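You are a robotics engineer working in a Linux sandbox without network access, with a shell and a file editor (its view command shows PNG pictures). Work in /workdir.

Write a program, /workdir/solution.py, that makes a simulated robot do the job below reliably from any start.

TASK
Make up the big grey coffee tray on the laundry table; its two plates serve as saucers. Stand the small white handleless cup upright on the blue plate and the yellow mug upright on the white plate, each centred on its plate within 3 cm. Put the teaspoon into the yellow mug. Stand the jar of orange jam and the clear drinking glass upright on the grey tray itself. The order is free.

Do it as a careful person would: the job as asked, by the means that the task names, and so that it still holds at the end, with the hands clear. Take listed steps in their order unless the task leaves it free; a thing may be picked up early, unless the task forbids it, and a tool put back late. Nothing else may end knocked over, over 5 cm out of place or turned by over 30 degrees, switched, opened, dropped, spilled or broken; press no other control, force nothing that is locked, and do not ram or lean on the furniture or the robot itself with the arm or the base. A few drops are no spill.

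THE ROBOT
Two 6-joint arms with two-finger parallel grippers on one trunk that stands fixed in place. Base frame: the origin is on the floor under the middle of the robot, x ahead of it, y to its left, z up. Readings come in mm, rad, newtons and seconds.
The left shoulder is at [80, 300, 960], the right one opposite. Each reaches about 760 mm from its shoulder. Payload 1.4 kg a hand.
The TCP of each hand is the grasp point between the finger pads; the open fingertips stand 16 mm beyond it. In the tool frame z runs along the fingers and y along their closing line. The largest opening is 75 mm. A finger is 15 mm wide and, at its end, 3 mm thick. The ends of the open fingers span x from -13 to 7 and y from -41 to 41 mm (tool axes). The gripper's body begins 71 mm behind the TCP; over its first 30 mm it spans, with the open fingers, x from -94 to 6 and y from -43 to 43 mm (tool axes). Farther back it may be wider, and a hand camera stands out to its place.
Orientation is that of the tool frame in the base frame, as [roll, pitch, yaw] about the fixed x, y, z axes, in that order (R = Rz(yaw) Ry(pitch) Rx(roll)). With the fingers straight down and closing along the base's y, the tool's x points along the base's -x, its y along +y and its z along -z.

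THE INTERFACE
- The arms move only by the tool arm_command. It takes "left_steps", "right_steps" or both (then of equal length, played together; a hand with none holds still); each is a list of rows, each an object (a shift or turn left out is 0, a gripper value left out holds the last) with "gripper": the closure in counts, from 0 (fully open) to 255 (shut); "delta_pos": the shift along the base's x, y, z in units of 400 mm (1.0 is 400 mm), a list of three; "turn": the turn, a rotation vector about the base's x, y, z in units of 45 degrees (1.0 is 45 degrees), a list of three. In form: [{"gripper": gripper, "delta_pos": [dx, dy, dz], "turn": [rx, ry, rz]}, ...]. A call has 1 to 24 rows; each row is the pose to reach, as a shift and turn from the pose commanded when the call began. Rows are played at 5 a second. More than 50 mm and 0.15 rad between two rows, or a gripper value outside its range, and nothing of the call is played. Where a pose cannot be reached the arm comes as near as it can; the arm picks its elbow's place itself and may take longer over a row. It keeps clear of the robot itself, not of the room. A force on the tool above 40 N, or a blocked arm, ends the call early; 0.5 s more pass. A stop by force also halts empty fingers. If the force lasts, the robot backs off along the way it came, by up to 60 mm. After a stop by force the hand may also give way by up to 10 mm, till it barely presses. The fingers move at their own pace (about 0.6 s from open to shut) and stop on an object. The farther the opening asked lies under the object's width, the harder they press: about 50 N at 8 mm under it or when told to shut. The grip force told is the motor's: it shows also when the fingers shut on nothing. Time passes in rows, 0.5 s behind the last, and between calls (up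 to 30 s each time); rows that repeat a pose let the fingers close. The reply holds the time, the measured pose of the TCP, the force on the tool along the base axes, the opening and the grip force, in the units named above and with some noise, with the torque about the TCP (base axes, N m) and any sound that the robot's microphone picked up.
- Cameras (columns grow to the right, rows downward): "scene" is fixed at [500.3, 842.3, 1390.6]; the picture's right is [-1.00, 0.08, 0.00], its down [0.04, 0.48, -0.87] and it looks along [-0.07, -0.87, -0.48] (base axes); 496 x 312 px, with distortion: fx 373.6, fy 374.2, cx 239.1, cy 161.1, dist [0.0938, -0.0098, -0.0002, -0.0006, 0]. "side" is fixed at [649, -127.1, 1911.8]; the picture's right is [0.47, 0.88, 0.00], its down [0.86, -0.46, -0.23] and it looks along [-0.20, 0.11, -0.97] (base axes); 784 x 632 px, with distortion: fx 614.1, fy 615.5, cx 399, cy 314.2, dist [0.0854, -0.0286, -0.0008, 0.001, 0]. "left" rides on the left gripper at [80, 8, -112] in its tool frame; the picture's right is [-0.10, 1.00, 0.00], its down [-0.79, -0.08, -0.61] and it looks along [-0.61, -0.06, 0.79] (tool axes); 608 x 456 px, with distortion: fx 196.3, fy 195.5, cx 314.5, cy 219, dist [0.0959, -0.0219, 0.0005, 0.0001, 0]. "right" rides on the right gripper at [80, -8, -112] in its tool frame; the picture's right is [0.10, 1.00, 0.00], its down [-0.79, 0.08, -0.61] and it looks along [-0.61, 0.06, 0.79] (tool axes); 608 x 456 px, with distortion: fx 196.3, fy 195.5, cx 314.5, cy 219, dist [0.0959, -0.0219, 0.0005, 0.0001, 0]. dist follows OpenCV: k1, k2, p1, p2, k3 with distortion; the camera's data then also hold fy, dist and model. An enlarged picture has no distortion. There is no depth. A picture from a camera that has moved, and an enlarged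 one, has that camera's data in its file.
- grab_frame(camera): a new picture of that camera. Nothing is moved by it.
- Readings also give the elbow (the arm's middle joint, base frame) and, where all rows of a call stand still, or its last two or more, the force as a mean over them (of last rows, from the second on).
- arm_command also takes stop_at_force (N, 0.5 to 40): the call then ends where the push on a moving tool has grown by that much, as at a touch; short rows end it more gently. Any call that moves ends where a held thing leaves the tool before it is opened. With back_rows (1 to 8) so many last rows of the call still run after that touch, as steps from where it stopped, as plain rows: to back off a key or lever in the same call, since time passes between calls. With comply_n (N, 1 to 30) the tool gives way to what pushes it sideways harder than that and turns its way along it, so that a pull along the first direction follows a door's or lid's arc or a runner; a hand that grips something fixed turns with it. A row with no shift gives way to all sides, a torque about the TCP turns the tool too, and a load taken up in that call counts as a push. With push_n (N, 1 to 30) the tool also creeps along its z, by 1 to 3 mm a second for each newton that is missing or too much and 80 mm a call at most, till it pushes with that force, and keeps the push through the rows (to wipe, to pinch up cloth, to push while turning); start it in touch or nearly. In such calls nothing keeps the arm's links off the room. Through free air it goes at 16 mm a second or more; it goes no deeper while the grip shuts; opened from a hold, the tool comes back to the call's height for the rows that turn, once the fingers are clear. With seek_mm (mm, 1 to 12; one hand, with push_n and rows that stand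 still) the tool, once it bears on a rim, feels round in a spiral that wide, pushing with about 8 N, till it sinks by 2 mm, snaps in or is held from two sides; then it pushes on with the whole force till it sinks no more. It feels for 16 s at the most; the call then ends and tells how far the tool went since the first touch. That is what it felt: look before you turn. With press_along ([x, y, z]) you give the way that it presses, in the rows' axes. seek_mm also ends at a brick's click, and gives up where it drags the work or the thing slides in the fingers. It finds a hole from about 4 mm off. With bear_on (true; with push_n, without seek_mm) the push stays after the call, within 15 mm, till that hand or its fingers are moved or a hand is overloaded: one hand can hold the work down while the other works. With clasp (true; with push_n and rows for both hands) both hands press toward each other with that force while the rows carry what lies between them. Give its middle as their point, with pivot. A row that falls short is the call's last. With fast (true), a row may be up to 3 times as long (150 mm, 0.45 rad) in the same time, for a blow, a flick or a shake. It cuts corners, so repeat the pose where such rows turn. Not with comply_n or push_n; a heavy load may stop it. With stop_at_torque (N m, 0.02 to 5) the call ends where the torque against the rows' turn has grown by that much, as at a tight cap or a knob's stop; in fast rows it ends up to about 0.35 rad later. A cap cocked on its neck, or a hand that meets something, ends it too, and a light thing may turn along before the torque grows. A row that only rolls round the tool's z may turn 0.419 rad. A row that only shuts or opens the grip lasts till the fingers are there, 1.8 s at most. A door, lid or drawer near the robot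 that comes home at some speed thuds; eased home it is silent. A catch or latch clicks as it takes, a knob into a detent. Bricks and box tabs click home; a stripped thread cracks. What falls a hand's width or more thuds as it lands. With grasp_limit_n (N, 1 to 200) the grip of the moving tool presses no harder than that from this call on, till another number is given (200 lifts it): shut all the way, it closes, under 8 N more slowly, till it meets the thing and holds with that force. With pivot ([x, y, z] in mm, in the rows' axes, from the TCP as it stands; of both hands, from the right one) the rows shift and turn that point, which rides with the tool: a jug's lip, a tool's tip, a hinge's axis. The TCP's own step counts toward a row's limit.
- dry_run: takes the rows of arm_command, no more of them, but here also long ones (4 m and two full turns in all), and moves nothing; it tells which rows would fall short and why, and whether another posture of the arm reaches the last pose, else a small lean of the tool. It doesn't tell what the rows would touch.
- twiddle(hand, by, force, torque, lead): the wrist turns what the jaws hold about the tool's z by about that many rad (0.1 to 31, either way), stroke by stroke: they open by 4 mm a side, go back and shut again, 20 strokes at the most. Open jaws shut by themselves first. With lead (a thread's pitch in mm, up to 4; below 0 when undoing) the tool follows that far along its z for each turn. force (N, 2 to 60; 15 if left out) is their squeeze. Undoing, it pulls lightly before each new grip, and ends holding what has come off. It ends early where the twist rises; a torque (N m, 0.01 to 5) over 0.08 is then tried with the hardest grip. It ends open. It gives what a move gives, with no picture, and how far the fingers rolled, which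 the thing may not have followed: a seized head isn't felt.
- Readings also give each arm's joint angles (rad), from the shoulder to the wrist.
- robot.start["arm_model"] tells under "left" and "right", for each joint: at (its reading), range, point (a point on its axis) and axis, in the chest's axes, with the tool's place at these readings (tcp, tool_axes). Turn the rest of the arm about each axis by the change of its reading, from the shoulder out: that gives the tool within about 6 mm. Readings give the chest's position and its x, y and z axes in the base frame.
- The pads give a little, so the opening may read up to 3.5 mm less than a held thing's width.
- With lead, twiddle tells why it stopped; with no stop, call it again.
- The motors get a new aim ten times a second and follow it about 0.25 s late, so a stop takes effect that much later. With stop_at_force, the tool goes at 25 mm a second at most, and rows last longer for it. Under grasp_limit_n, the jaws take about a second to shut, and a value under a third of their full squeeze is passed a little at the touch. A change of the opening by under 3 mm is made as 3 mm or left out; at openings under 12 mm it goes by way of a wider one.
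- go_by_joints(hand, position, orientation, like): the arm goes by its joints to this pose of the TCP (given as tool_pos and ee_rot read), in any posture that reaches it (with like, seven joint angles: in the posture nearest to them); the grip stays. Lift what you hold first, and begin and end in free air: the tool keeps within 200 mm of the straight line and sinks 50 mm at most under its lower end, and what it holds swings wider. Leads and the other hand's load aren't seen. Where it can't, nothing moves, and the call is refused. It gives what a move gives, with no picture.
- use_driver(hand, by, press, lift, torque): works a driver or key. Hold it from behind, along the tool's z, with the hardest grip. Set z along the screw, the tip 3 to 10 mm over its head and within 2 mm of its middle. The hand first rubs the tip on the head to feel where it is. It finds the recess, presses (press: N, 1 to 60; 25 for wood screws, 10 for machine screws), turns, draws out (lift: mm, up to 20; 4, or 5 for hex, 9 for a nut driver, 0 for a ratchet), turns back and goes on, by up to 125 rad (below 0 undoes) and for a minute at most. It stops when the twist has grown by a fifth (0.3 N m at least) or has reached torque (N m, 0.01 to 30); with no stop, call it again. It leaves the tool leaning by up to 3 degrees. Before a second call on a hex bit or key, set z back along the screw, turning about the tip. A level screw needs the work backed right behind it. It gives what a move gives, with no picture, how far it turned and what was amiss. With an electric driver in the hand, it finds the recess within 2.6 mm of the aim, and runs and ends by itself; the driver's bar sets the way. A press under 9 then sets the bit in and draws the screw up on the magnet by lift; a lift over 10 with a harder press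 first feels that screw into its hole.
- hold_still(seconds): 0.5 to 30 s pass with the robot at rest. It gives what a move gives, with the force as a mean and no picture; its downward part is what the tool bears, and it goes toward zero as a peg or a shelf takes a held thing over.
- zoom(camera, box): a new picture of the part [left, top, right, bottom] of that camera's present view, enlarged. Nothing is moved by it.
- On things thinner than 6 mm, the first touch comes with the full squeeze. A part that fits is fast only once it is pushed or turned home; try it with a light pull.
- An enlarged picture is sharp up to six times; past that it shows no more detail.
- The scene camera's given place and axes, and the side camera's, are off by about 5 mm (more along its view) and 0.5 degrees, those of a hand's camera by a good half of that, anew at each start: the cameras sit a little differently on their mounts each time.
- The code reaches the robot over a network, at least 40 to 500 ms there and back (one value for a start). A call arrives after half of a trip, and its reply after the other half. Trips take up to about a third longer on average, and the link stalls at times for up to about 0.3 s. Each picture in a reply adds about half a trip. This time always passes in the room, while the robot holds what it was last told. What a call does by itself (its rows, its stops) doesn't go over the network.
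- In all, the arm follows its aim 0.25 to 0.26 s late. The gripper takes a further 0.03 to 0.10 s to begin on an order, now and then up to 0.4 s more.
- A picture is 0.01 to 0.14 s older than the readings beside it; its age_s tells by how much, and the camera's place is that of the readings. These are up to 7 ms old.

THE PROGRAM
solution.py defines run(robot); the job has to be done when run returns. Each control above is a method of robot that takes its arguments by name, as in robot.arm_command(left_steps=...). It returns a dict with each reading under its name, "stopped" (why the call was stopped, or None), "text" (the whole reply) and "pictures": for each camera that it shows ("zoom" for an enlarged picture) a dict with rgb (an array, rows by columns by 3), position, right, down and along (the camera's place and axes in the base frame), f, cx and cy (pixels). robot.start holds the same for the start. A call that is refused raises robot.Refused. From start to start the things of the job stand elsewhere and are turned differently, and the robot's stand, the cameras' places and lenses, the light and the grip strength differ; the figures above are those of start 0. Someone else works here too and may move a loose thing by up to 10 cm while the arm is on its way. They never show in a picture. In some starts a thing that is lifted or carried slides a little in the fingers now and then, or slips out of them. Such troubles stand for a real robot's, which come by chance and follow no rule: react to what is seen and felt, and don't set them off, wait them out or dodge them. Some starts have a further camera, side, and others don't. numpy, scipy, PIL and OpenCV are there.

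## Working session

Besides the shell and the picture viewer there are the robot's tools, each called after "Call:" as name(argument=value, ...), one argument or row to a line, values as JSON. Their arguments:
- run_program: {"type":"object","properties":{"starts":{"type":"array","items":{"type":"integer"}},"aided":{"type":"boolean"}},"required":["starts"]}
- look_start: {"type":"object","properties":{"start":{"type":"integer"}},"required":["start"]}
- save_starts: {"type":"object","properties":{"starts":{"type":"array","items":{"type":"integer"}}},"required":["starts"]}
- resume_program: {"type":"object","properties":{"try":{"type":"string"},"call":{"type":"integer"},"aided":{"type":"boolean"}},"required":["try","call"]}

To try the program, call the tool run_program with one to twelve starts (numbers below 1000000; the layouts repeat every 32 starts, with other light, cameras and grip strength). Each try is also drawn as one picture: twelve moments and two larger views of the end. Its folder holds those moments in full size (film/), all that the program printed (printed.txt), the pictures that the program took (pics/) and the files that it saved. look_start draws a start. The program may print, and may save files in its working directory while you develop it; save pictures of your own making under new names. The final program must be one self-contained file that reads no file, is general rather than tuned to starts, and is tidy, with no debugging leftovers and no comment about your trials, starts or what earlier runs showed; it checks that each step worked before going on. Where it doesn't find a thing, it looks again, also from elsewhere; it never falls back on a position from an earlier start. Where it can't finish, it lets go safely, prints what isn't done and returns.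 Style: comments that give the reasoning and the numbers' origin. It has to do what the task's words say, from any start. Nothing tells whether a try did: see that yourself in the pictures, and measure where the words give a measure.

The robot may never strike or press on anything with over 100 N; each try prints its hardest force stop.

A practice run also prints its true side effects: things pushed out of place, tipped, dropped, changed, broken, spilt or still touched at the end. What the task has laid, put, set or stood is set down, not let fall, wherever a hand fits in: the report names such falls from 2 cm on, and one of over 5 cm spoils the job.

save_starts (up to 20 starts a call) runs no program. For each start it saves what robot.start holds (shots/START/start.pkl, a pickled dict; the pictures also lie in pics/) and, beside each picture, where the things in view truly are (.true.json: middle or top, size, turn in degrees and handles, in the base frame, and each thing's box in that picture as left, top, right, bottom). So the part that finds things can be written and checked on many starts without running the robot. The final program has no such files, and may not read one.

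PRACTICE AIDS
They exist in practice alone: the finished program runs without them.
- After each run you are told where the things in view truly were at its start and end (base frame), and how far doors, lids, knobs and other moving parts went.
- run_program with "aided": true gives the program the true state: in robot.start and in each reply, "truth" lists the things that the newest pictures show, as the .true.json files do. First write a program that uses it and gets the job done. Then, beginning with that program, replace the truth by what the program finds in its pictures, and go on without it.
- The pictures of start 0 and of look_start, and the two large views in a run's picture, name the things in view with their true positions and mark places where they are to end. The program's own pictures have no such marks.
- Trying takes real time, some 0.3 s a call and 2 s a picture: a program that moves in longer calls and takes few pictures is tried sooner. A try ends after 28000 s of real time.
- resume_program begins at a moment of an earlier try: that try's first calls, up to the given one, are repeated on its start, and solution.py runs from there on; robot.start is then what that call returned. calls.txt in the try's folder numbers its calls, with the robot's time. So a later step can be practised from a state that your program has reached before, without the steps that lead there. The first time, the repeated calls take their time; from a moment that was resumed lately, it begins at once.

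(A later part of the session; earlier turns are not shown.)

```bash
cd /workdir; cat src/d_world.py
```

```text
SEARCH_STEP = 9.0
LANDMARKS = 'blue plate', 'white plate', 'tray'
SLIDE = spread(4, 5)     # how much a held thing may move in the fingers between two looks


def TRACE(*args, **more):
    pass


def area(centre, half_x, half_y):
    """A grid of places on a surface."""
    return vectors(*grid(*(np.arange(-half, half + 1, SEARCH_STEP) for half in (half_x, half_y)))) + centre[:2]


def within_reach():
    """All places on the table that a hand can get to."""
    places = area(np.array([520, 0]), 260, 860)
    return places[np.min([norm(places - arm_root(side)[:2], axis=1) for side in (1, -1)], 0) < 720]


def spoon_in_mug(mug, toward, lean, roll, tip_offset):
    """Poses of the spoon with its tip on the mug's bottom and its handle leaning toward a heading."""
    return (shift(*mug.place()) @ spin(Z, toward) @ shift(tip_offset, 0, MUG_BOTTOM) @ spin(Y, np.pi / 2 + lean)
            @ spin(X, roll) @ shift(*-Spoon.SPINE[-1]))


class World:
    """Where the things are, kept up to date from the pictures."""
    SEEN = 0.6           # share of a thing's usual evidence from which it counts as seen
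    ALIGNED = 0.68       # the things' mean share is about 1 where a camera is right, under 0.6 where it is not
    WIDE_FIT = (14, 11, 8, 6, 4, 3, 2, 1.5, 1, 1)

    def __init__(self, robot):
        self.robot, self.state = robot, Filter()
        self.arms = {name: Arm(robot, name, self.state) for name in ('right', 'left')}
        self.things = {name: Thing(self.state, name, shape) for name, shape in SHAPES.items()}
        self.cameras = {name: arm.camera for name, arm in self.arms.items()}
        for name, picture in robot.start['pictures'].items():
            if name not in self.cameras:
                self.cameras[name] = Piece(self.state)
                self.cameras[name].put(camera_pose(picture), spread((5, 5, 10), 0.5))   # as the task states
        self.aligned = []

    def known(self):
        return [thing for thing in self.things.values() if thing.anchor is not None]

    def save(self):
        state = self.state
        return (state.mean.copy(), state.prior.copy(), state.cov.copy(),
                [(thing.anchor, thing.arm) for thing in self.things.values()])

    def load(self, saved):
        self.state.mean, self.state.prior, self.state.cov = (a.copy() for a in saved[:3])
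        for thing, (anchor, arm) in zip(self.things.values(), saved[3]):
            thing.anchor, thing.arm = anchor, arm

    def best_of(self, attempt, options, needed):
        """Runs attempt from the present estimate for each option and keeps the best outcome, if good enough."""
        before, outcomes = self.save(), []
        for option in options:
            outcomes.append((attempt(option) or 0.0, self.save()))
            self.load(before)
        score, saved = max(outcomes, key=lambda outcome: outcome[0])
        TRACE('best_of', ['%.2f' % o[0] for o in outcomes])
        if score >= needed:
            self.load(saved)
        return score >= needed

    def take(self, name, around=None):
        """A picture from that camera, or its enlargement around some points; a list, empty if out of sight."""
        camera = self.cameras[name]
        if around is None:
            return [View(self.robot.grab_frame(camera=name)['pictures'][name], camera)]
        whole = View(self.robot.start['pictures'][name], camera)
        polygon = whole.silhouette(around)
        if polygon is None:
            return []
        low, high = (np.clip(corner[0], 0, whole.size - 1) for corner in (polygon.min(0), polygon.max(0)))
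        if (high - low).min() < 16:
            return []
        return [View(self.robot.zoom(camera=name, box=[int(v) for v in (*low, *high)])['pictures']['zoom'], camera)]

    def refresh(self, views):
        """Brings the views' poses, and what covers what in them, up to the present estimate."""
        for view in views:
            view.eye = view.camera.pose()
            parts = {thing: [thing.hull()] for thing in self.known() if thing.shape.tall}
            parts[None] = [part for arm in self.arms.values() for part in arm.parts(view.camera is arm.camera)]
            view.covers = {owner: [polygon for polygon in map(view.silhouette, hulls) if polygon is not None]
                           for owner, hulls in parts.items()}

    def fit(self, views, things, reaches=(5, 4, 3, 2, 1.5, 1, 1), final=False):
        """Moves things, cameras and arm errors until the outlines lie on the pictures' edges (Gauss-Newton).

        Only the final fit on a set of pictures enters the filter, so that no picture counts twice.
        """
        state, prior_weight = self.state, inv(self.state.cov)
        self.refresh(views)
        free = {(view, thing): view.free(thing) for view in views for thing in things if thing not in view.counted}
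        twists = {piece: state.twists(piece) for piece in {*things, *(view.camera for view in views)}}
        for reach in reaches:
            weight, pull = prior_weight.copy(), prior_weight @ (state.prior - state.mean)
            for view in views:
                view.eye = view.camera.pose()
            for (view, thing), pixels in free.items():
                found = view.offsets(thing, reach, pixels)
                if found:
                    points, gain, offset, trust = found
                    rows = np.c_[gain, np.cross(points, gain)] @ (twists[thing] - twists[view.camera])
                    weight += rows.T @ (rows * trust[:, None])
                    pull += rows.T @ (trust * offset)
            state.mean += np.linalg.solve(weight, pull)
        if final:
            state.prior, state.cov = state.mean.copy(), inv(weight)
            for view in views:
                view.counted.update(things)
            self.stay_open()
        self.refresh(views)

    def stay_open(self):
        """Pictures from one place share their errors; a little doubt after each keeps them from adding up."""
        for thing in self.known():
            self.state.loosen(thing.slot[:2], 0.5)
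        for camera in self.cameras.values():
            if camera.arm:
                self.state.forget(camera.arm.left_over, Arm.LEFT_OVER, 0.95)
            else:
                self.state.loosen(camera.slot, spread(0.2, 0.02))

    def match(self, views, thing):
        """The share of its usual evidence that a thing gives where it is believed; None if out of sight."""
        score, shown = np.array([view.evidence(thing, thing.pose()[None], 1.0, view.free(thing))
                                 for view in views])[..., 0].T
        least = 0.25 if thing.arm or thing.leans() else 0.4       # fingers or mug always hide a part
        return score.sum() / shown.sum() / thing.shape.usual if shown.max() > least else None

    def agreement(self, views, things):
        """The mean match of those of the things that are in sight."""
        matches = [self.match(views, thing) for thing in things]
        return np.mean([match for match in matches if match is not None] or 0)

    def turn_camera(self, view, turn):
        """Makes the likeliest change of the unknowns that turns and shifts a camera so."""
        state = self.state
        rows = state.twists(view.camera)
        gain = state.cov @ rows.T @ inv(rows @ state.cov @ rows.T)
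        state.mean += gain @ np.r_[place_of(turn), turn_between(np.eye(4), turn)]

    def aim(self, view, things, span):
        """Turns a camera's estimate by up to span, so that most of the things' outline falls on edges."""
        self.refresh([view])
        steps = np.linspace(-span, span, 19)
        a, b, c = grid(steps, steps, steps[::3])
        turns = view.eye @ spin(X, a) @ spin(Y, b) @ spin(Z, c) @ inv(view.eye)
        score = sum(view.evidence(thing, inv(turns) @ thing.pose(), 40 * span, view.free(thing), 2)[0]
                    * thing.shape.radius for thing in things)
        self.turn_camera(view, turns[score.argmax()])

    def beyond_tray(self, points):
        """How far each point lies outside the tray's flat floor."""
        return (np.abs(transform(inv(self.things['tray'].pose()), points)[..., :2]) - Tray.FLAT).max(-1)

    def ground(self, points):
        """The height of table, tray or plate under each point."""
        height = TABLE + np.interp(self.beyond_tray(points), *Tray.PROFILE, right=0)
        for name in LANDMARKS[:2]:
            from_middle = norm(points[..., :2] - self.things[name].place()[:2], axis=-1)
            height = np.maximum(height, TRAY_FLOOR + np.interp(from_middle, *Plate.PROFILE, right=-np.inf))
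        return height

    def standing(self, thing, x, y, heading):
        """Poses in which the thing stands level at x, y."""
        if thing.name in LANDMARKS:
            return shift(x, y, TABLE if thing.name == 'tray' else TRAY_FLOOR) @ spin(Z, heading)
        return shift(x, y, self.ground(vectors(x, y, TABLE))) @ spin(Z, heading)

    def fallen(self, thing, way, x, y, heading):
        """Poses in which it lies that way with its middle over x, y, rocked as low as rims and plates let it."""
        way = way @ shift(z=-thing.shape.height / 2)
        surface = thing.shape.surface()
        underside = surface[transform(way, surface)[:, Z] < (-15 if thing.shape.tall else 15)]
        poses = shift(x, y) @ spin(Z, heading) @ (spin(Y, np.arange(-28, 29, 7) * DEG) @ way)[:, None]
        points = transform(poses, underside)
        heights = (self.ground(points) - points[..., Z]).max(-1)
        return raised(poses[heights.argmin(0), np.arange(len(x))], heights.min(0))

    def search(self, views, thing, pose_of, tries, steps, anywhere=False):
        """The likeliest poses of a thing, well apart, from a grid of tries that is refined round its best points.

        pose_of makes poses from the columns of tries; a step in any column moves the outline by about SEARCH_STEP.
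        """
        self.refresh(views)
        free = [view.free(thing, anywhere) for view in views]
        moves = vectors(*grid(*(np.array([-1, 0, 1]) * step / 3 if step else [0] for step in steps)))
        for slack, thin in ((SEARCH_STEP / 2, 3), (SEARCH_STEP / 6, 1)):
            poses = np.concatenate([pose_of(*chunk.T) for chunk in chunks(tries, 500)])
            score = sum(view.evidence(thing, poses, slack, pixels, thin)[0] for view, pixels in zip(views, free))
            order = np.argsort(-score)
            tries = (tries[order[:80], None] + moves).reshape(-1, len(steps))
        best, ends = [], box((-thing.shape.radius, thing.shape.radius), [0], [0])
        for pose in poses[order[:400]]:
            if len(best) < 3 and all(np.abs(transform(pose - other, ends)).max() > 12 for other in best):
                best.append(pose)
        return best

    def search_at_rest(self, views, thing, places, way=None):
        """The likeliest poses of a thing that stands on one of these places, or has fallen there that way."""
        pose_of = functools.partial(self.standing, thing) if way is None else functools.partial(self.fallen, thing, way)
        turns = thing.shape.turns if way is None else 2 * np.pi
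        turn = SEARCH_STEP / thing.shape.radius * bool(turns)
        index, heading = grid(np.arange(len(places)), np.arange(0, turns, 1.5 * turn) if turns else [0])
        return self.search(views, thing, pose_of, np.c_[places[index], heading], (SEARCH_STEP, SEARCH_STEP, turn), True)

    def search_about(self, views, pose):
        """The likeliest poses of the spoon near this one, rocked and rolled any way, as when it lies on a rim."""
        def pose_of(ahead, aside, heading, pitch, roll):
            poses = (levelled(pose, 0) @ shift(ahead, aside) @ spin(Z, heading) @ spin(Y, pitch) @ spin(X, roll)
                     @ shift(z=-spoon.shape.height / 2))
            points = transform(poses, spoon.shape.surface())
            return raised(poses, (self.ground(points) - points[..., Z]).max(-1))

        spoon, steps = self.things['spoon'], np.array([7, 7, 6 * DEG, 7 * DEG, 45 * DEG])
        tries = vectors(*grid(*(np.arange(-count, count + 1) for count in (1, 1, 1, 4, 4)))) * steps
        return self.search(views, spoon, pose_of, tries, steps * (0, 1, 1, 1, 1), True)

    def search_in_mug(self, views):
        """The likeliest poses of the spoon leaning in the mug, to any side and rolled any way."""
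        def pose_of(toward, lean, roll):
            # At rest the handle lies on the rim, so the lean tells where the tip stands.
            return spoon_in_mug(mug, toward, lean, roll, 29 - (mug.shape.height - MUG_BOTTOM) * np.tan(lean))

        mug = self.things['mug']
        tries = box(np.arange(0, 360, 9), (20, 26, 32, 38), np.arange(0, 360, 45)) * DEG
        return self.search(views, self.things['spoon'], pose_of, tries, np.array([9, 6, 45]) * DEG)

    def settle(self, views, thing, poses):
        """Fits a thing from each of the poses and keeps the best; if none is good enough, it is marked as lost."""
        def attempt(pose):
            if thing.arm:
                thing.put(to_tool @ pose, SLIDE, thing.arm)
            else:
                thing.rest(pose, 15)
            self.fit(views, [thing], (4, 3, 2, 1.5, 1))
            return self.match(views, thing)

        to_tool = thing.arm and inv(thing.arm.pose())
        thing.lost = True
        self.update(views)       # the other things hold the cameras in place meanwhile
        for view in views:
            view.counted.discard(thing)
        thing.lost = not self.best_of(attempt, poses, self.SEEN)
        self.refresh(views)

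    def find(self, views, thing, places, fallen=False):
        """Seeks a thing at rest, where it was and on these places, and tells whether it is found."""
        found = [] if thing.missing() else [[thing.pose()]]
        for way in [None, *thing.shape.falls] if fallen else [None]:
            found.append(self.search_at_rest(views, thing, places, way))
        if thing.name == 'spoon' and (fallen or not thing.missing() and thing.tilt() > 3 * DEG):
            found += [self.search_about(views, poses[0]) for poses in found]
            if not self.things['mug'].missing():
                found.append(self.search_in_mug(views))
        self.settle(views, thing, sum(found, []))
        if thing.name == 'mug' and not thing.lost:
            self.find_handle(views)
        return not thing.lost

    def find_anywhere(self, views, thing):
        """Seeks a thing in the likeliest places first, and then all over the table, fallen too."""
        if thing.anchor is not None:
            places = area(thing.place(), 207, 207)
        else:
            places = area(self.things['tray'].place(), *Tray.FLAT) if thing.name == 'spoon' else within_reach()
        if not self.find(views, thing, places, fallen=thing.lost):
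            self.find(views, thing, within_reach(), fallen=True)

    def find_tray(self, view):
        """Finds plates and tray with a camera whose pitch is still doubtful; their sizes settle that pitch."""
        blue, white, tray = (self.things[name] for name in LANDMARKS)

        def add(thing, places, others):
            thing.rest(self.search_at_rest([view], thing, places)[0], 100)
            self.fit([view], others + [thing], self.WIDE_FIT)
            return self.match([view], thing)

        def attempt(pitch):
            eye = view.camera.pose()
            self.turn_camera(view, eye @ spin(X, pitch) @ inv(eye))
            add(blue, within_reach(), [])
            add(white, area(blue.place(), 300, 300), [blue])
            between = (blue.place() + white.place()) / 2
            add(tray, area(between, 110, 60), [blue, white])
            return self.agreement([view], [blue, white, tray])

        return self.best_of(attempt, np.array([0, -4, 4, -8, 8]) * DEG, self.ALIGNED)

    def find_camera(self, view, things):
        """Turns a camera's estimate onto things that are known, and tells whether they then show."""
        def attempt(span):
            self.aim(view, things, span)
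            self.fit([view], things, self.WIDE_FIT)
            return self.agreement([view], things)

        return self.best_of(attempt, np.array([3, 6, 12]) * DEG, self.ALIGNED)

    def align(self, view):
        """Ties a camera to the plates and the tray, finding these first if need be."""
        landmarks = [self.things[name] for name in LANDMARKS]
        aligned = self.find_tray(view) if landmarks[0].anchor is None else self.find_camera(view, landmarks)
        if aligned:
            self.fit([view], landmarks, (2, 1.5, 1), final=True)
        return aligned

    def check_camera(self, own, others):
        """If a hand's picture does not show the things that the other cameras show, it is the hand that is off."""
        sure = [thing for thing in self.present() if not thing.arm and self.seen(others, thing, 0.75)
                and self.match([own], thing) is not None]
        if sure and self.agreement([own], sure) < 0.5:
            self.state.loosen(own.camera.arm.left_over, spread(8, 2))
            self.find_camera(own, sure)

    def find_handle(self, views):
        """The heading of the mug's handle: the one that puts most of its loop on yellow beside the mug."""
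        mug, headings = self.things['mug'], np.arange(0, 360, 5) * DEG
        score = np.zeros(len(headings))
        for view in views:
            pixels = view.project(transform(inv(view.eye) @ mug.pose() @ spin(Z, headings), MUG_HANDLE))
            beside = view.free(self.things['tray'])[view.lookup(pixels)]
            score += ((view.likeness(pixels, mug.shape.colour) - 0.5) * beside).sum(1)
        score = sum(np.roll(score, k) for k in (-1, 0, 1))
        mug.rest(mug.pose() @ spin(Z, headings[score.argmax()]))

    def find_in_hand(self, views, thing):
        """Seeks a held thing that may have slid or swung between the pads."""
        arm, tool = thing.arm, thing.arm.pose()
        holds = thing.shape.holds(thing.local(), arm.opening)

        def pose_of(index, swing, twist, ahead, out):
            return (tool @ shift(ahead, 0, PADS + out) @ spin(Y, swing) @ spin(Z, twist) @ shift(z=-PADS)
                    @ holds[index.astype(int)])

        tries = vectors(*grid(range(len(holds)), np.arange(-35, 36, 5) * DEG, [0], (-7, 0, 7), (-6, 0, 6)))
        self.settle(views, thing, [thing.pose()] + self.search(views, thing, pose_of, tries, (0, 5 * DEG, 6 * DEG, 7, 6)))

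    def find_hand(self, views, thing):
        """Finds a hand by its load in the other cameras: where its own sees no known thing, it may be 2 cm off."""
        own = [view for view in views if view.camera is thing.arm.camera]
        pose, offsets = thing.pose(), box(*[np.arange(-18, 19, 6)] * 3)
        found = self.search([view for view in views if view not in own], thing,
                            lambda *offset: shift(*offset) @ pose, offsets, (6, 6, 6))
        self.state.loosen(thing.arm.left_over[:3], 10)
        self.turn_camera(own[0], found[0] @ inv(pose))

    def present(self):
        return [thing for thing in self.things.values() if not thing.missing()]

    def seen(self, views, thing, share=SEEN):
        """Whether the thing shows where it is believed; None if it is out of sight."""
        match = self.match(views, thing)
        return None if match is None else bool(match > share)

    def update(self, views):
        """Enters into the filter what these views show where it is believed."""
        fresh = [thing for thing in self.present() if any(thing not in view.counted for view in views)]
        self.fit(views, [thing for thing in fresh if self.seen(views, thing)], (2, 1.5, 1, 1), final=True)

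    def take_all(self, around):
        return [view for name in self.aligned for view in self.take(name, around)]

    def glance(self, arm, wanted):
        """The pictures that it takes to check these things from this hand."""
        views = self.take(arm.name)
        for thing in wanted:
            if thing.name == 'spoon' and (thing.arm or thing.leans()):     # one camera tells its swing poorly
                views += self.take_all(thing.place() + box(*[(-85, 85)] * 3))
            elif thing.shape.faint:
                views += self.take(arm.name, thing.hull())
        return views

    def look(self, arm, *wanted):
        """Updates all that this hand's camera sees.

        What does not show where it was is sought round about, with the other cameras' help.
        """
        views = self.glance(arm, wanted)
        self.fit(views, self.present())
        doubtful = [thing for thing in self.present() if not (thing.arm or thing.leans()) and (
            not self.seen(views, thing, 0.75) if thing in wanted else self.seen(views, thing, 0.5) is False)]
        if doubtful:
            # Things may be moved by 10 cm, and may still have been on their way: all pictures are taken anew.
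            around = np.vstack([thing.place() + box((-130, 130), (-130, 130), (0, 100)) for thing in doubtful])
            others, own = self.take_all(around), self.glance(arm, wanted)
            views = others + own
            self.fit(views, [thing for thing in self.present() if thing not in doubtful], self.WIDE_FIT[2:])
            self.fit(views, self.present())
            self.check_camera(own[0], [view for view in others if view.camera is not arm.camera])
            for thing in doubtful:
                if not self.seen(views, thing, 0.8):
                    self.find(views, thing, area(thing.place(), 126, 126))
        for thing in wanted:
            if thing.leans():
                self.settle(views, thing, self.search_in_mug(views))
            elif thing.arm:
                thing.lost = False
                if thing.name == 'spoon' or not self.seen(views, thing, 0.75):
                    self.find_in_hand(views, thing)
                if thing.lost and any(view.camera is not arm.camera for view in views):
                    self.find_hand(views, thing)
                    self.find_in_hand(views, thing)
        self.update(views)
        TRACE('look', self, views, arm)

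    def survey(self):
        """With all cameras, from where the hands are now: checks every thing and seeks those that are missing."""
        whole = {name: self.take(name)[0] for name in self.cameras}
        for name in 2 * list(whole):      # a camera that misses the tray at first may find it by another's hint
            if name not in self.aligned and self.align(whole[name]):
                self.aligned.append(name)
        if not self.aligned:
            return
        views, tray = [whole[name] for name in self.aligned], self.things['tray'].place()
        for name in self.aligned:
            for side in (1, 0, -1):       # the table left of the tray, the tray, and the table right of it
                if not (side and name in self.arms and self.arms[name].side != side):
                    views += self.take(name, tray + box((-170, 110), np.array([-180, 180]) + 400 * side, (0, 100)))
        self.fit(views, self.present(), self.WIDE_FIT[2:])
        for thing in self.things.values():
            if thing.arm is None and (thing.missing() or not self.seen(views, thing, 0.75)):
                self.find_anywhere(views, thing)
        self.update(views)
        TRACE('look', self, views, None)
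```

```bash
cd /workdir; cat src/e_arm.py src/f_plan.py
```

```text
# ------------------------------------------------------------------------------------------------- moving

class Arm:
    """One arm: its readings, the estimate of their errors, and moves given as true poses."""
    # Errors that explain the hand cameras' true poses to about 1 mm: a zero for each joint, and a shift and
    # a lean of the arm's root. The means are the arm's sag. What is left over changes from place to place.
    ERROR_MEAN = np.array([0, 1.2, 0, 0, 0, 0, 0, 0, 0, 0, -0.85, 0]) * DEG
    ERROR_SPREAD = np.r_[np.array([1.2, 1.5, 1.2, 3, 3, 3]) * DEG, spread(12, (1, 1, 0.1))]
    LEFT_OVER = spread(1.5, 0.3)

    def __init__(self, robot, name, state):
        self.robot, self.name, self.state = robot, name, state
        self.side = 1 if name == 'left' else -1
        self.errors = state.add(self.ERROR_SPREAD, self.ERROR_MEAN)
        self.left_over = state.add(self.LEFT_OVER)
        self.joints = None
        self.note(robot.start)
        self.camera = Piece(state)
        self.camera.put(inv(self.read) @ camera_pose(robot.start['pictures'][name]), spread(3, 0.3), self)
        self.fingers = Thing(state, 'fingers', Fingers())
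        self.fingers.put(np.eye(4), spread(0.3, 0.1), self)

    def note(self, reply):
        """Takes over the readings of a reply."""
        joints = np.delete(reply[self.name + '_joint angles'], 2)
        if self.joints is not None:
            self.state.forget(self.left_over, self.LEFT_OVER, np.exp(-norm(joints - self.joints) / 0.5))
        self.joints, self.opening = joints, reply[self.name + '_grip_width']
        self.read = frame(reply[self.name + '_tool_pos'],
                          Rotation.from_euler('xyz', reply[self.name + '_ee_rot']).as_rotvec())

    def slots(self):
        return np.r_[self.errors, self.left_over]

    def corrections(self):
        errors, root = self.state.mean[self.errors], shift(*arm_root(self.side))
        return (errors[:6], root @ frame(errors[6:9], errors[9:]) @ inv(root),
                frame(*self.state.mean[self.left_over].reshape(2, 3)))

    def pose(self, joints=None):
        """The tool's true pose, at present or at other joint readings."""
        zeros, root, left_over = self.corrections()
        return root @ forward((self.joints if joints is None else joints) + zeros, self.side)[-1] @ left_over

    def joints_for(self, poses):
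        """The joint readings at which the tool truly has these poses."""
        zeros, root, left_over = self.corrections()
        return inverse(inv(root) @ poses @ inv(left_over), self.side) - zeros

    def parts(self, from_own_camera):
        """Convex parts of the arm, as points, that may hide something from a camera."""
        hand = fingers(self.opening) + PALM + ([] if from_own_camera else CAMERA_BRACKET)
        pose = self.pose()
        parts = [transform(pose, part) for part in hand]
        if not from_own_camera:
            knots, girth = [place_of(f) for f in forward(self.joints, self.side)[:4]], box(*[(-45, 45)] * 3)
            parts += [np.vstack([p + girth for p in np.linspace(a, b, 5)]) for a, b in zip(knots, knots[1:])]
        return parts

    def command(self, rows):
        reply = self.robot.arm_command(**{self.name + '_steps': rows})
        self.note(reply)
        if reply['stopped']:
            raise Trouble('the %s arm stopped: %s' % (self.name, reply['stopped']))

    def play(self, poses):
        """Plays poses, given as they would read, as rows.

        Rows count from the pose last commanded. Reckoning them from the pose last read instead carries the
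        joints' sag along, so the readings end near the poses asked for.
        """
        origin = self.read
        for first in range(0, len(poses), 24):
            batch = poses[first:first + 24]
            self.command([{'delta_pos': ((place_of(pose) - place_of(origin)) / 400).tolist(),
                           'turn': (turn_between(origin, pose) / (45 * DEG)).tolist()} for pose in batch])
            origin = batch[-1]

    def follow(self, joint_path, step):
        """Passes through these joint readings with rows of at most step mm, easing in and out."""
        knots = np.concatenate([[self.read], forward(np.array(joint_path), self.side)[-1]])
        rows_needed = np.maximum(norm(np.diff(place_of(knots), axis=0), axis=1),
                                 300 * norm(turn_between(knots[:-1], knots[1:]), axis=1)) / step
        marks = np.r_[0, np.cumsum(rows_needed + 1e-6)]
        count = int(marks[-1] + 2.6)
        pace = np.minimum(1, np.minimum(np.arange(count), np.arange(count)[::-1]) * 0.5 + 0.35)
        along = np.interp(np.cumsum(pace) / pace.sum() * marks[-1], marks, np.arange(len(knots)))
        index = np.minimum(along.astype(int), len(knots) - 2)
        self.play([blend(knots[i], knots[i + 1], at - i) for i, at in zip(index, along)])

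    def straight(self, goal, step=12):
        """Moves the tool on a straight line to a true pose."""
        start = self.pose()
        self.follow(self.joints_for(np.array([blend(start, goal, s) for s in (0.25, 0.5, 0.75, 1)])), step)

    def height_over(self, goal, up=UP):
        return place_of(self.pose() - goal) @ up

    def descend(self, goal, up=UP, within=2.0):
        """Comes down to a true pose, or in from that side, in shrinking moves, and tells whether it got there.

        The joints' friction puts the tool some 10 mm off whenever it turns back, but hardly while it goes on.
        """
        for _ in range(7):
            left = self.height_over(goal, up)
            if left < within:
                break
            self.straight(raised(goal, 0 if left < 9 else 4 if left < 22 else 14, up), 10)
        return self.height_over(goal, up) < within + 2

    def rise(self, height):
        """Goes straight up; a new load first sags the soft joints by up to 25 mm, which is made up for."""
        goal = raised(self.pose(), height)
        for _ in range(3):
            if self.height_over(goal) < -8:
                self.straight(goal, 10)

    def touch_down(self, goal):
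        """Comes down to where a surface is expected, and on until the tool sinks no more.

        The joints are too soft for a touch to show in the force, and their friction can swallow one push,
        so it takes two pushes in vain to tell a touch; while still high, four. Heights are known to 7 mm.
        """
        self.descend(raised(goal, 4))
        in_vain = 0
        for _ in range(8):
            before = self.height_over(goal)
            self.straight(raised(goal, before - 5), 4)
            in_vain = in_vain + 1 if before - self.height_over(goal) < 1.5 else 0
            if in_vain >= (2 if self.height_over(goal) < 4 else 4) or self.height_over(goal) < -7:
                break
        TRACE('touch', self.height_over(goal))

    def grip(self, opening):
        self.command([{'gripper': int(round(255 * (1 - opening / FULL_OPENING)))}])

    def hand(self, opening=None):
        """Points all over the hand, in the tool's frame."""
        return np.vstack(fingers(self.opening if opening is None else opening) + PALM + CAMERA_BRACKET)

    def lookout(self, heading, reach, height, tilt):
        """A pose high over the table's edge from which the camera overlooks the table; heading is inward."""
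        turn = -self.side * heading * DEG
        return shift(*arm_root(self.side)[:2], height) @ spin(Z, turn) @ shift(reach) @ pointing(0, tilt * DEG)


# ----------------------------------------------------------------------------------------------- planning

SHOULDER_UP = np.array([0, -1, 0, 0, 0, 0])
# A wall or the spoon's handle gets some 20 mm of play on either side; the jar's lid leaves 8 mm.
OPENING = {'mug': 44.0, 'cup': 44.0, 'glass': 44.0, 'spoon': 44.0, 'jar': FULL_OPENING}
LETTING_GO = 30.0
# Heights over a pose from which it is approached: the fingers clear a rim by 20 mm, a load clears
# a plate's rim by as much, and the spoon's tip the mug's.
HOVER, PUT_HOVER, DIP_HOVER = 45.0, 35.0, 95.0
MARGIN = 20.0        # the joints' friction puts a moving tool up to 10 mm off its way


def obstacles(world, ignore):
    """The things at rest as upright cylinders: middle, radius and top."""
    for thing in world.known():
        if thing.arm or thing.name == 'tray':
            continue
        if thing.name == 'mug':
            yield from ((point, 10, point[Z] + 8) for point in transform(thing.pose(), MUG_HANDLE[::2]))
        if thing in ignore:
            continue
        if thing.name == 'spoon':
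            yield from ((point, 10, point[Z]) for point in transform(thing.pose(), Spoon.SPINE[::3]))
        else:       # one that lies takes a row of them
            axis = box([0], [0], np.linspace(0, thing.shape.height, int(1 + 3.5 * np.sin(thing.tilt()))))
            top = thing.hull()[:, Z].max()
            yield from ((point, thing.shape.radius, top) for point in transform(thing.pose(), axis))


def gap_to(out, up):
    """Distance to a solid from how far out of its side and over its top a point is; negative inside."""
    return np.where((out > 0) & (up > 0), np.hypot(out, up), np.maximum(out, up))


def clearance(world, poses, points, ignore=()):
    """For each tool pose: the least distance of these tool points from the table and what is on it."""
    points = transform(poses, points)
    x, y, z = np.moveaxis(points.astype(np.float32), -1, 0)
    gaps = z - TABLE
    for middle, radius, top in obstacles(world, ignore):
        gaps = np.minimum(gaps, gap_to(np.hypot(x - float(middle[X]), y - float(middle[Y])) - radius, z - float(top)))
    tray = world.things['tray']
    if tray.anchor is not None:
        gaps = np.minimum(gaps, gap_to(np.abs(world.beyond_tray(points) - 10) - 10, z - TABLE - Tray.height))
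        # The back of the table is crowded: socks and a box beside the work, appliances behind the tray.
        back, left = x - tray.place()[X], y - tray.place()[Y]
        gaps = np.minimum(gaps, gap_to(np.maximum(100 - back, np.minimum(left + 245, 505 - left)), z - TABLE - 50))
        gaps = np.minimum(gaps, gap_to(240 - back, z - TABLE - 200))
    return gaps.min(-1)


def shoulder_raise(world, arm, joints, points):
    """For each of the joint readings: how far the shoulder has to rise for these tool points to be clear."""
    raise_by, tight = np.zeros(len(joints)), np.arange(len(joints))
    while len(tight) and raise_by.max() < 0.8:
        poses = arm.pose(joints[tight] + raise_by[tight, None] * SHOULDER_UP)
        tight = tight[np.concatenate([clearance(world, part, points) for part in chunks(poses, 100)]) < MARGIN]
        raise_by[tight] += 0.01
    return raise_by


def low_way(world, arm, path, points, load):
    """Bends a path inward or outward so that the load would not fall far, nor off the table, if it slipped."""
    lanes = np.arange(-160, 161, 20)
    poses = arm.pose(path)
    outward = spin(Z, heading_of(place_of(poses) - arm_root(arm.side)))[:, :3, X]
    joints = arm.joints_for(np.concatenate([raised(poses, lane, outward.T) for lane in lanes]))
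    cells = vectors(*grid(lanes / 20, range(len(path))))
    usable = (joint_room(joints) > 0.05) | (cells[:, 0] == 0)
    joints, cells = joints[usable], cells[usable]
    spots = transform(arm.pose(joints + shoulder_raise(world, arm, joints, points)[:, None] * SHOULDER_UP), load)
    fall = spots[..., Z].min(1) - TABLE
    near_edge = np.maximum(world.things['tray'].place()[X] - 100 - spots[..., X].mean(1), 0)
    risk = 1 + (fall / 40)**2 + (near_edge / 30)**2
    costs = (cdist(cells, cells, 'chebyshev') == 1) * (cdist(joints, joints) + 1e-6) * (risk + risk[:, None])
    first, last = np.flatnonzero(cells[:, 0] == 0)[[0, -1]]
    onward, way = dijkstra(costs, indices=last, return_predecessors=True)[1], [first]
    while way[-1] != last:
        way.append(onward[way[-1]])
    return joints[way]


def route(world, arm, goal):
    """Joint readings from here to the goal's, with the shoulder raised as far as hand and load need to pass.

    Blending the joints keeps within their ranges, and raising the shoulder is always within reach.
    """
    path, points = np.linspace(arm.joints, goal, int(norm(goal - arm.joints) / 0.05) + 2), arm.hand()
    for thing in world.known():
        if thing.arm is arm:
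            load = transform(thing.local(), thing.shape.surface())
            points = np.vstack([points, load])
            path = low_way(world, arm, path, points[::2], load)
    # Rise early and sink late, since the arm cuts corners.
    steps = np.abs(np.arange(len(path)) - np.arange(len(path))[:, None])
    raise_by = np.maximum(shoulder_raise(world, arm, path, points) - 0.04 * np.maximum(steps - 1, 0), 0).max(1)
    return np.vstack([path + raise_by[:, None] * SHOULDER_UP, goal])


def merit(world, arm, poses, hovers, points, ignore=()):
    """How well the arm can come to each pose from its hover: 1 with room to spare, under 0 not at all."""
    result = np.minimum(np.minimum(joint_room(arm.joints_for(poses)), joint_room(arm.joints_for(hovers))) / 0.2, 1)
    for able in chunks(np.flatnonzero(result > 0), 100):
        room = np.minimum(*(clearance(world, ends[able], points, ignore) for ends in (poses, hovers)))
        result[able] = np.minimum(result[able], room / MARGIN)
    return result


def wrist_strain(arm, poses):
    """How far the wrist is swung and rolled from its middle."""
    return norm(arm.joints_for(poses)[..., 4:] - (np.pi / 2, 0), axis=-1)


def vessel_grips(shape, side, tilt, heading):
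    """Tool poses in a vessel's frame. The vessels are wider than the hand opens, so it pinches their wall
    from above, with the vessel to one side of it; the jar it takes across the lid."""
    finger = transform(pointing(0, tilt), FINGER)
    lowest = finger[..., Z].min(-1)
    if isinstance(shape, Jar):
        bite, radius, lean = 19, 0, 0          # down to the neck under the lid
    else:
        # A flat finger lies in the round wall as a chord, which grows too long when it is deep and tilted.
        bite = np.interp(tilt, np.array([35, 60]) * DEG, (25, 17))
        radius, lean = shape.radius - shape.wall / 2, shape.flare
    along = np.where(finger[..., Z] < (lowest + bite)[..., None], finger[..., X], np.nan)
    middle = 0.5 * (np.nanmean(along, -1) + 0.5 * (np.nanmin(along, -1) + np.nanmax(along, -1)))
    return (spin(Z, heading) @ shift(0, -side * radius, shape.height) @ spin(X, side * lean)
            @ shift(-middle, 0, -lowest - bite) @ pointing(0, tilt))


def plan_vessel(world, arm, thing, spot):
    """The best tool pose in which to take a vessel that is to stand on the spot, and its merit."""
    headings = np.arange(0, 360, 8) * DEG
    # Tilted backward, a finger's broad side would lie in a wall; the lid allows that, and a fallen jar may need it.
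    side, tilt, heading = grid((1, -1), np.arange(-45 if thing.name == 'jar' else 0, 61, 5) * DEG, headings)
    grips, hand = vessel_grips(thing.shape, side, tilt, heading), arm.hand(OPENING[thing.name])[::2]
    takes, puts = thing.pose() @ grips, shift(*spot) @ grips
    take = merit(world, arm, takes, raised(takes, HOVER, thing.way_in()), hand, [thing])
    put = merit(world, arm, puts, raised(puts, PUT_HOVER), hand, [thing])
    both = np.minimum(take, np.repeat(put.reshape(-1, len(headings)).max(1), len(headings)))   # any heading will do
    score = both * np.exp(-0.17 * wrist_strain(arm, takes) - 0.7 * np.abs(tilt - 25 * DEG))
    best = np.argmax(np.where(both > 0, score, both))
    TRACE('plan', arm.name, thing.name, side[best], round(tilt[best] / DEG), round(heading[best] / DEG), take[best], both[best])
    return takes[best], min(score[best], both[best])


def plan_put(world, arm, thing, spot):
    """The best tool pose that stands the held vessel upright on the spot, and its merit."""
    poses = shift(*spot) @ spin(Z, np.arange(0, 360, 4) * DEG) @ inv(thing.local())
    put = merit(world, arm, poses, raised(poses, PUT_HOVER), arm.hand(OPENING[thing.name])[::2])
    best = np.argmax(np.where(put > 0, put * (1 - 0.15 * wrist_strain(arm, poses)), put))
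    return poses[best], put[best]


def plan_dip(world, arm, spoon_in_hand, coarse=1):
    """The best tool pose that stands a spoon, held so, bowl down in the mug, and its merit."""
    mug = world.things['mug']
    toward, roll, lean = grid(np.arange(0, 360, 10 * coarse) * DEG, np.arange(0, 360, 10 * coarse) * DEG,
                              np.arange(4, 29, 4 * coarse) * DEG)
    # The part inside the mug is centred in its mouth, a little to the bowl's favour as that is wider.
    poses = spoon_in_mug(mug, toward, lean, roll, -28 * np.tan(lean)) @ inv(spoon_in_hand)
    hand = arm.hand(20)
    dip = merit(world, arm, poses, raised(poses, DIP_HOVER), hand[norm(hand, axis=1) > 40][::3], [world.things['spoon']])
    score = np.where(dip > 0, dip * (1 - 1.5 * lean**2), dip)
    best = score.argmax()
    return poses[best], score[best]


def plan_lay(world, arm, grip, spoon_in_hand):
    """The best tool pose, leaning like this grip, that lays the spoon along the tray's front, and its merit.

    There, with its handle toward one of the arms, that arm can take it in a way that suits the mug.
    """
    side, hand = np.array([1, -1]), arm.hand(OPENING['spoon'])
    rests = shift(*world.things['tray'].place()[:2], TRAY_FLOOR) @ shift(-120, 20 * side) @ spin(Z, -side * np.pi / 2)
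    poses = rests @ inv(levelled(grip @ spoon_in_hand, transform(grip, FINGER)[:, Z].min())) @ grip
    lay = merit(world, arm, poses, raised(poses, PUT_HOVER), hand[hand[:, Z] < -20][::2], [world.things['spoon']])
    return poses[lay.argmax()], lay.max()


def plan_spoon(world, arm, goal):
    """The best tool pose in which to take the spoon's handle by its edges, fingertips on the surface, and its merit."""
    spoon, hand = world.things['spoon'], arm.hand(OPENING['spoon'])
    askews = np.arange(-40, 41, 8) * DEG       # the closing fingers turn the light spoon into line
    end_on, tilt, askew = grid((0, np.pi), np.arange(-50, 47, 8) * DEG, askews)
    lowest = transform(pointing(0, tilt), FINGER)[..., Z].min(-1)
    grips = spin(Z, end_on) @ shift(0, 0, -lowest) @ pointing(0, tilt)
    tip_middle = transform(grips, np.array([[0, 0, FINGERTIP - 3]]))[:, 0]
    handle = spoon.pose() @ Spoon.GRIP
    under_handle = levelled(handle, max(world.ground(place_of(handle)[None])[0], handle[Z, 3] - 5))
    takes = under_handle @ spin(Z, askew) @ shift(-tip_middle[:, X]) @ grips
    turned = under_handle @ spin(Z, askew) @ inv(under_handle) @ spoon.pose()
    take = merit(world, arm, takes, raised(takes, HOVER), hand[hand[:, Z] < -20][::2], [spoon])
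    for group in np.arange(len(take)).reshape(-1, len(askews)):
        if take[group].max() > 0:
            grip, held = takes[group[0]], inv(takes[group[0]]) @ turned[group[0]]
            onward = plan_dip(world, arm, held, 2) if goal.name == 'mug' else plan_lay(world, arm, grip, held)
            take[group] = np.minimum(take[group], onward[1])
    # Rims in the way of fingertips or turning spoon make a poor grip, only good enough to fetch it out of there.
    low = np.concatenate([transform(takes, hand[hand[:, Z] > 10]), transform(turned, spoon.shape.surface())], 1)
    buried = np.maximum(world.ground(low) - low[..., Z], 0).max(1)
    take = np.minimum(take, 1 - buried / (6 if goal.name == 'mug' else 25))
    score = take * np.exp(-2 * np.abs(askew) - 0.1 * np.abs(tilt))
    best = np.argmax(np.where(take > 0, score, take))
    TRACE('plan', arm.name, 'spoon', goal.name, round(end_on[best] / DEG), round(tilt[best] / DEG), round(askew[best] / DEG), take[best], buried[best])
    return takes[best], score[best]
```

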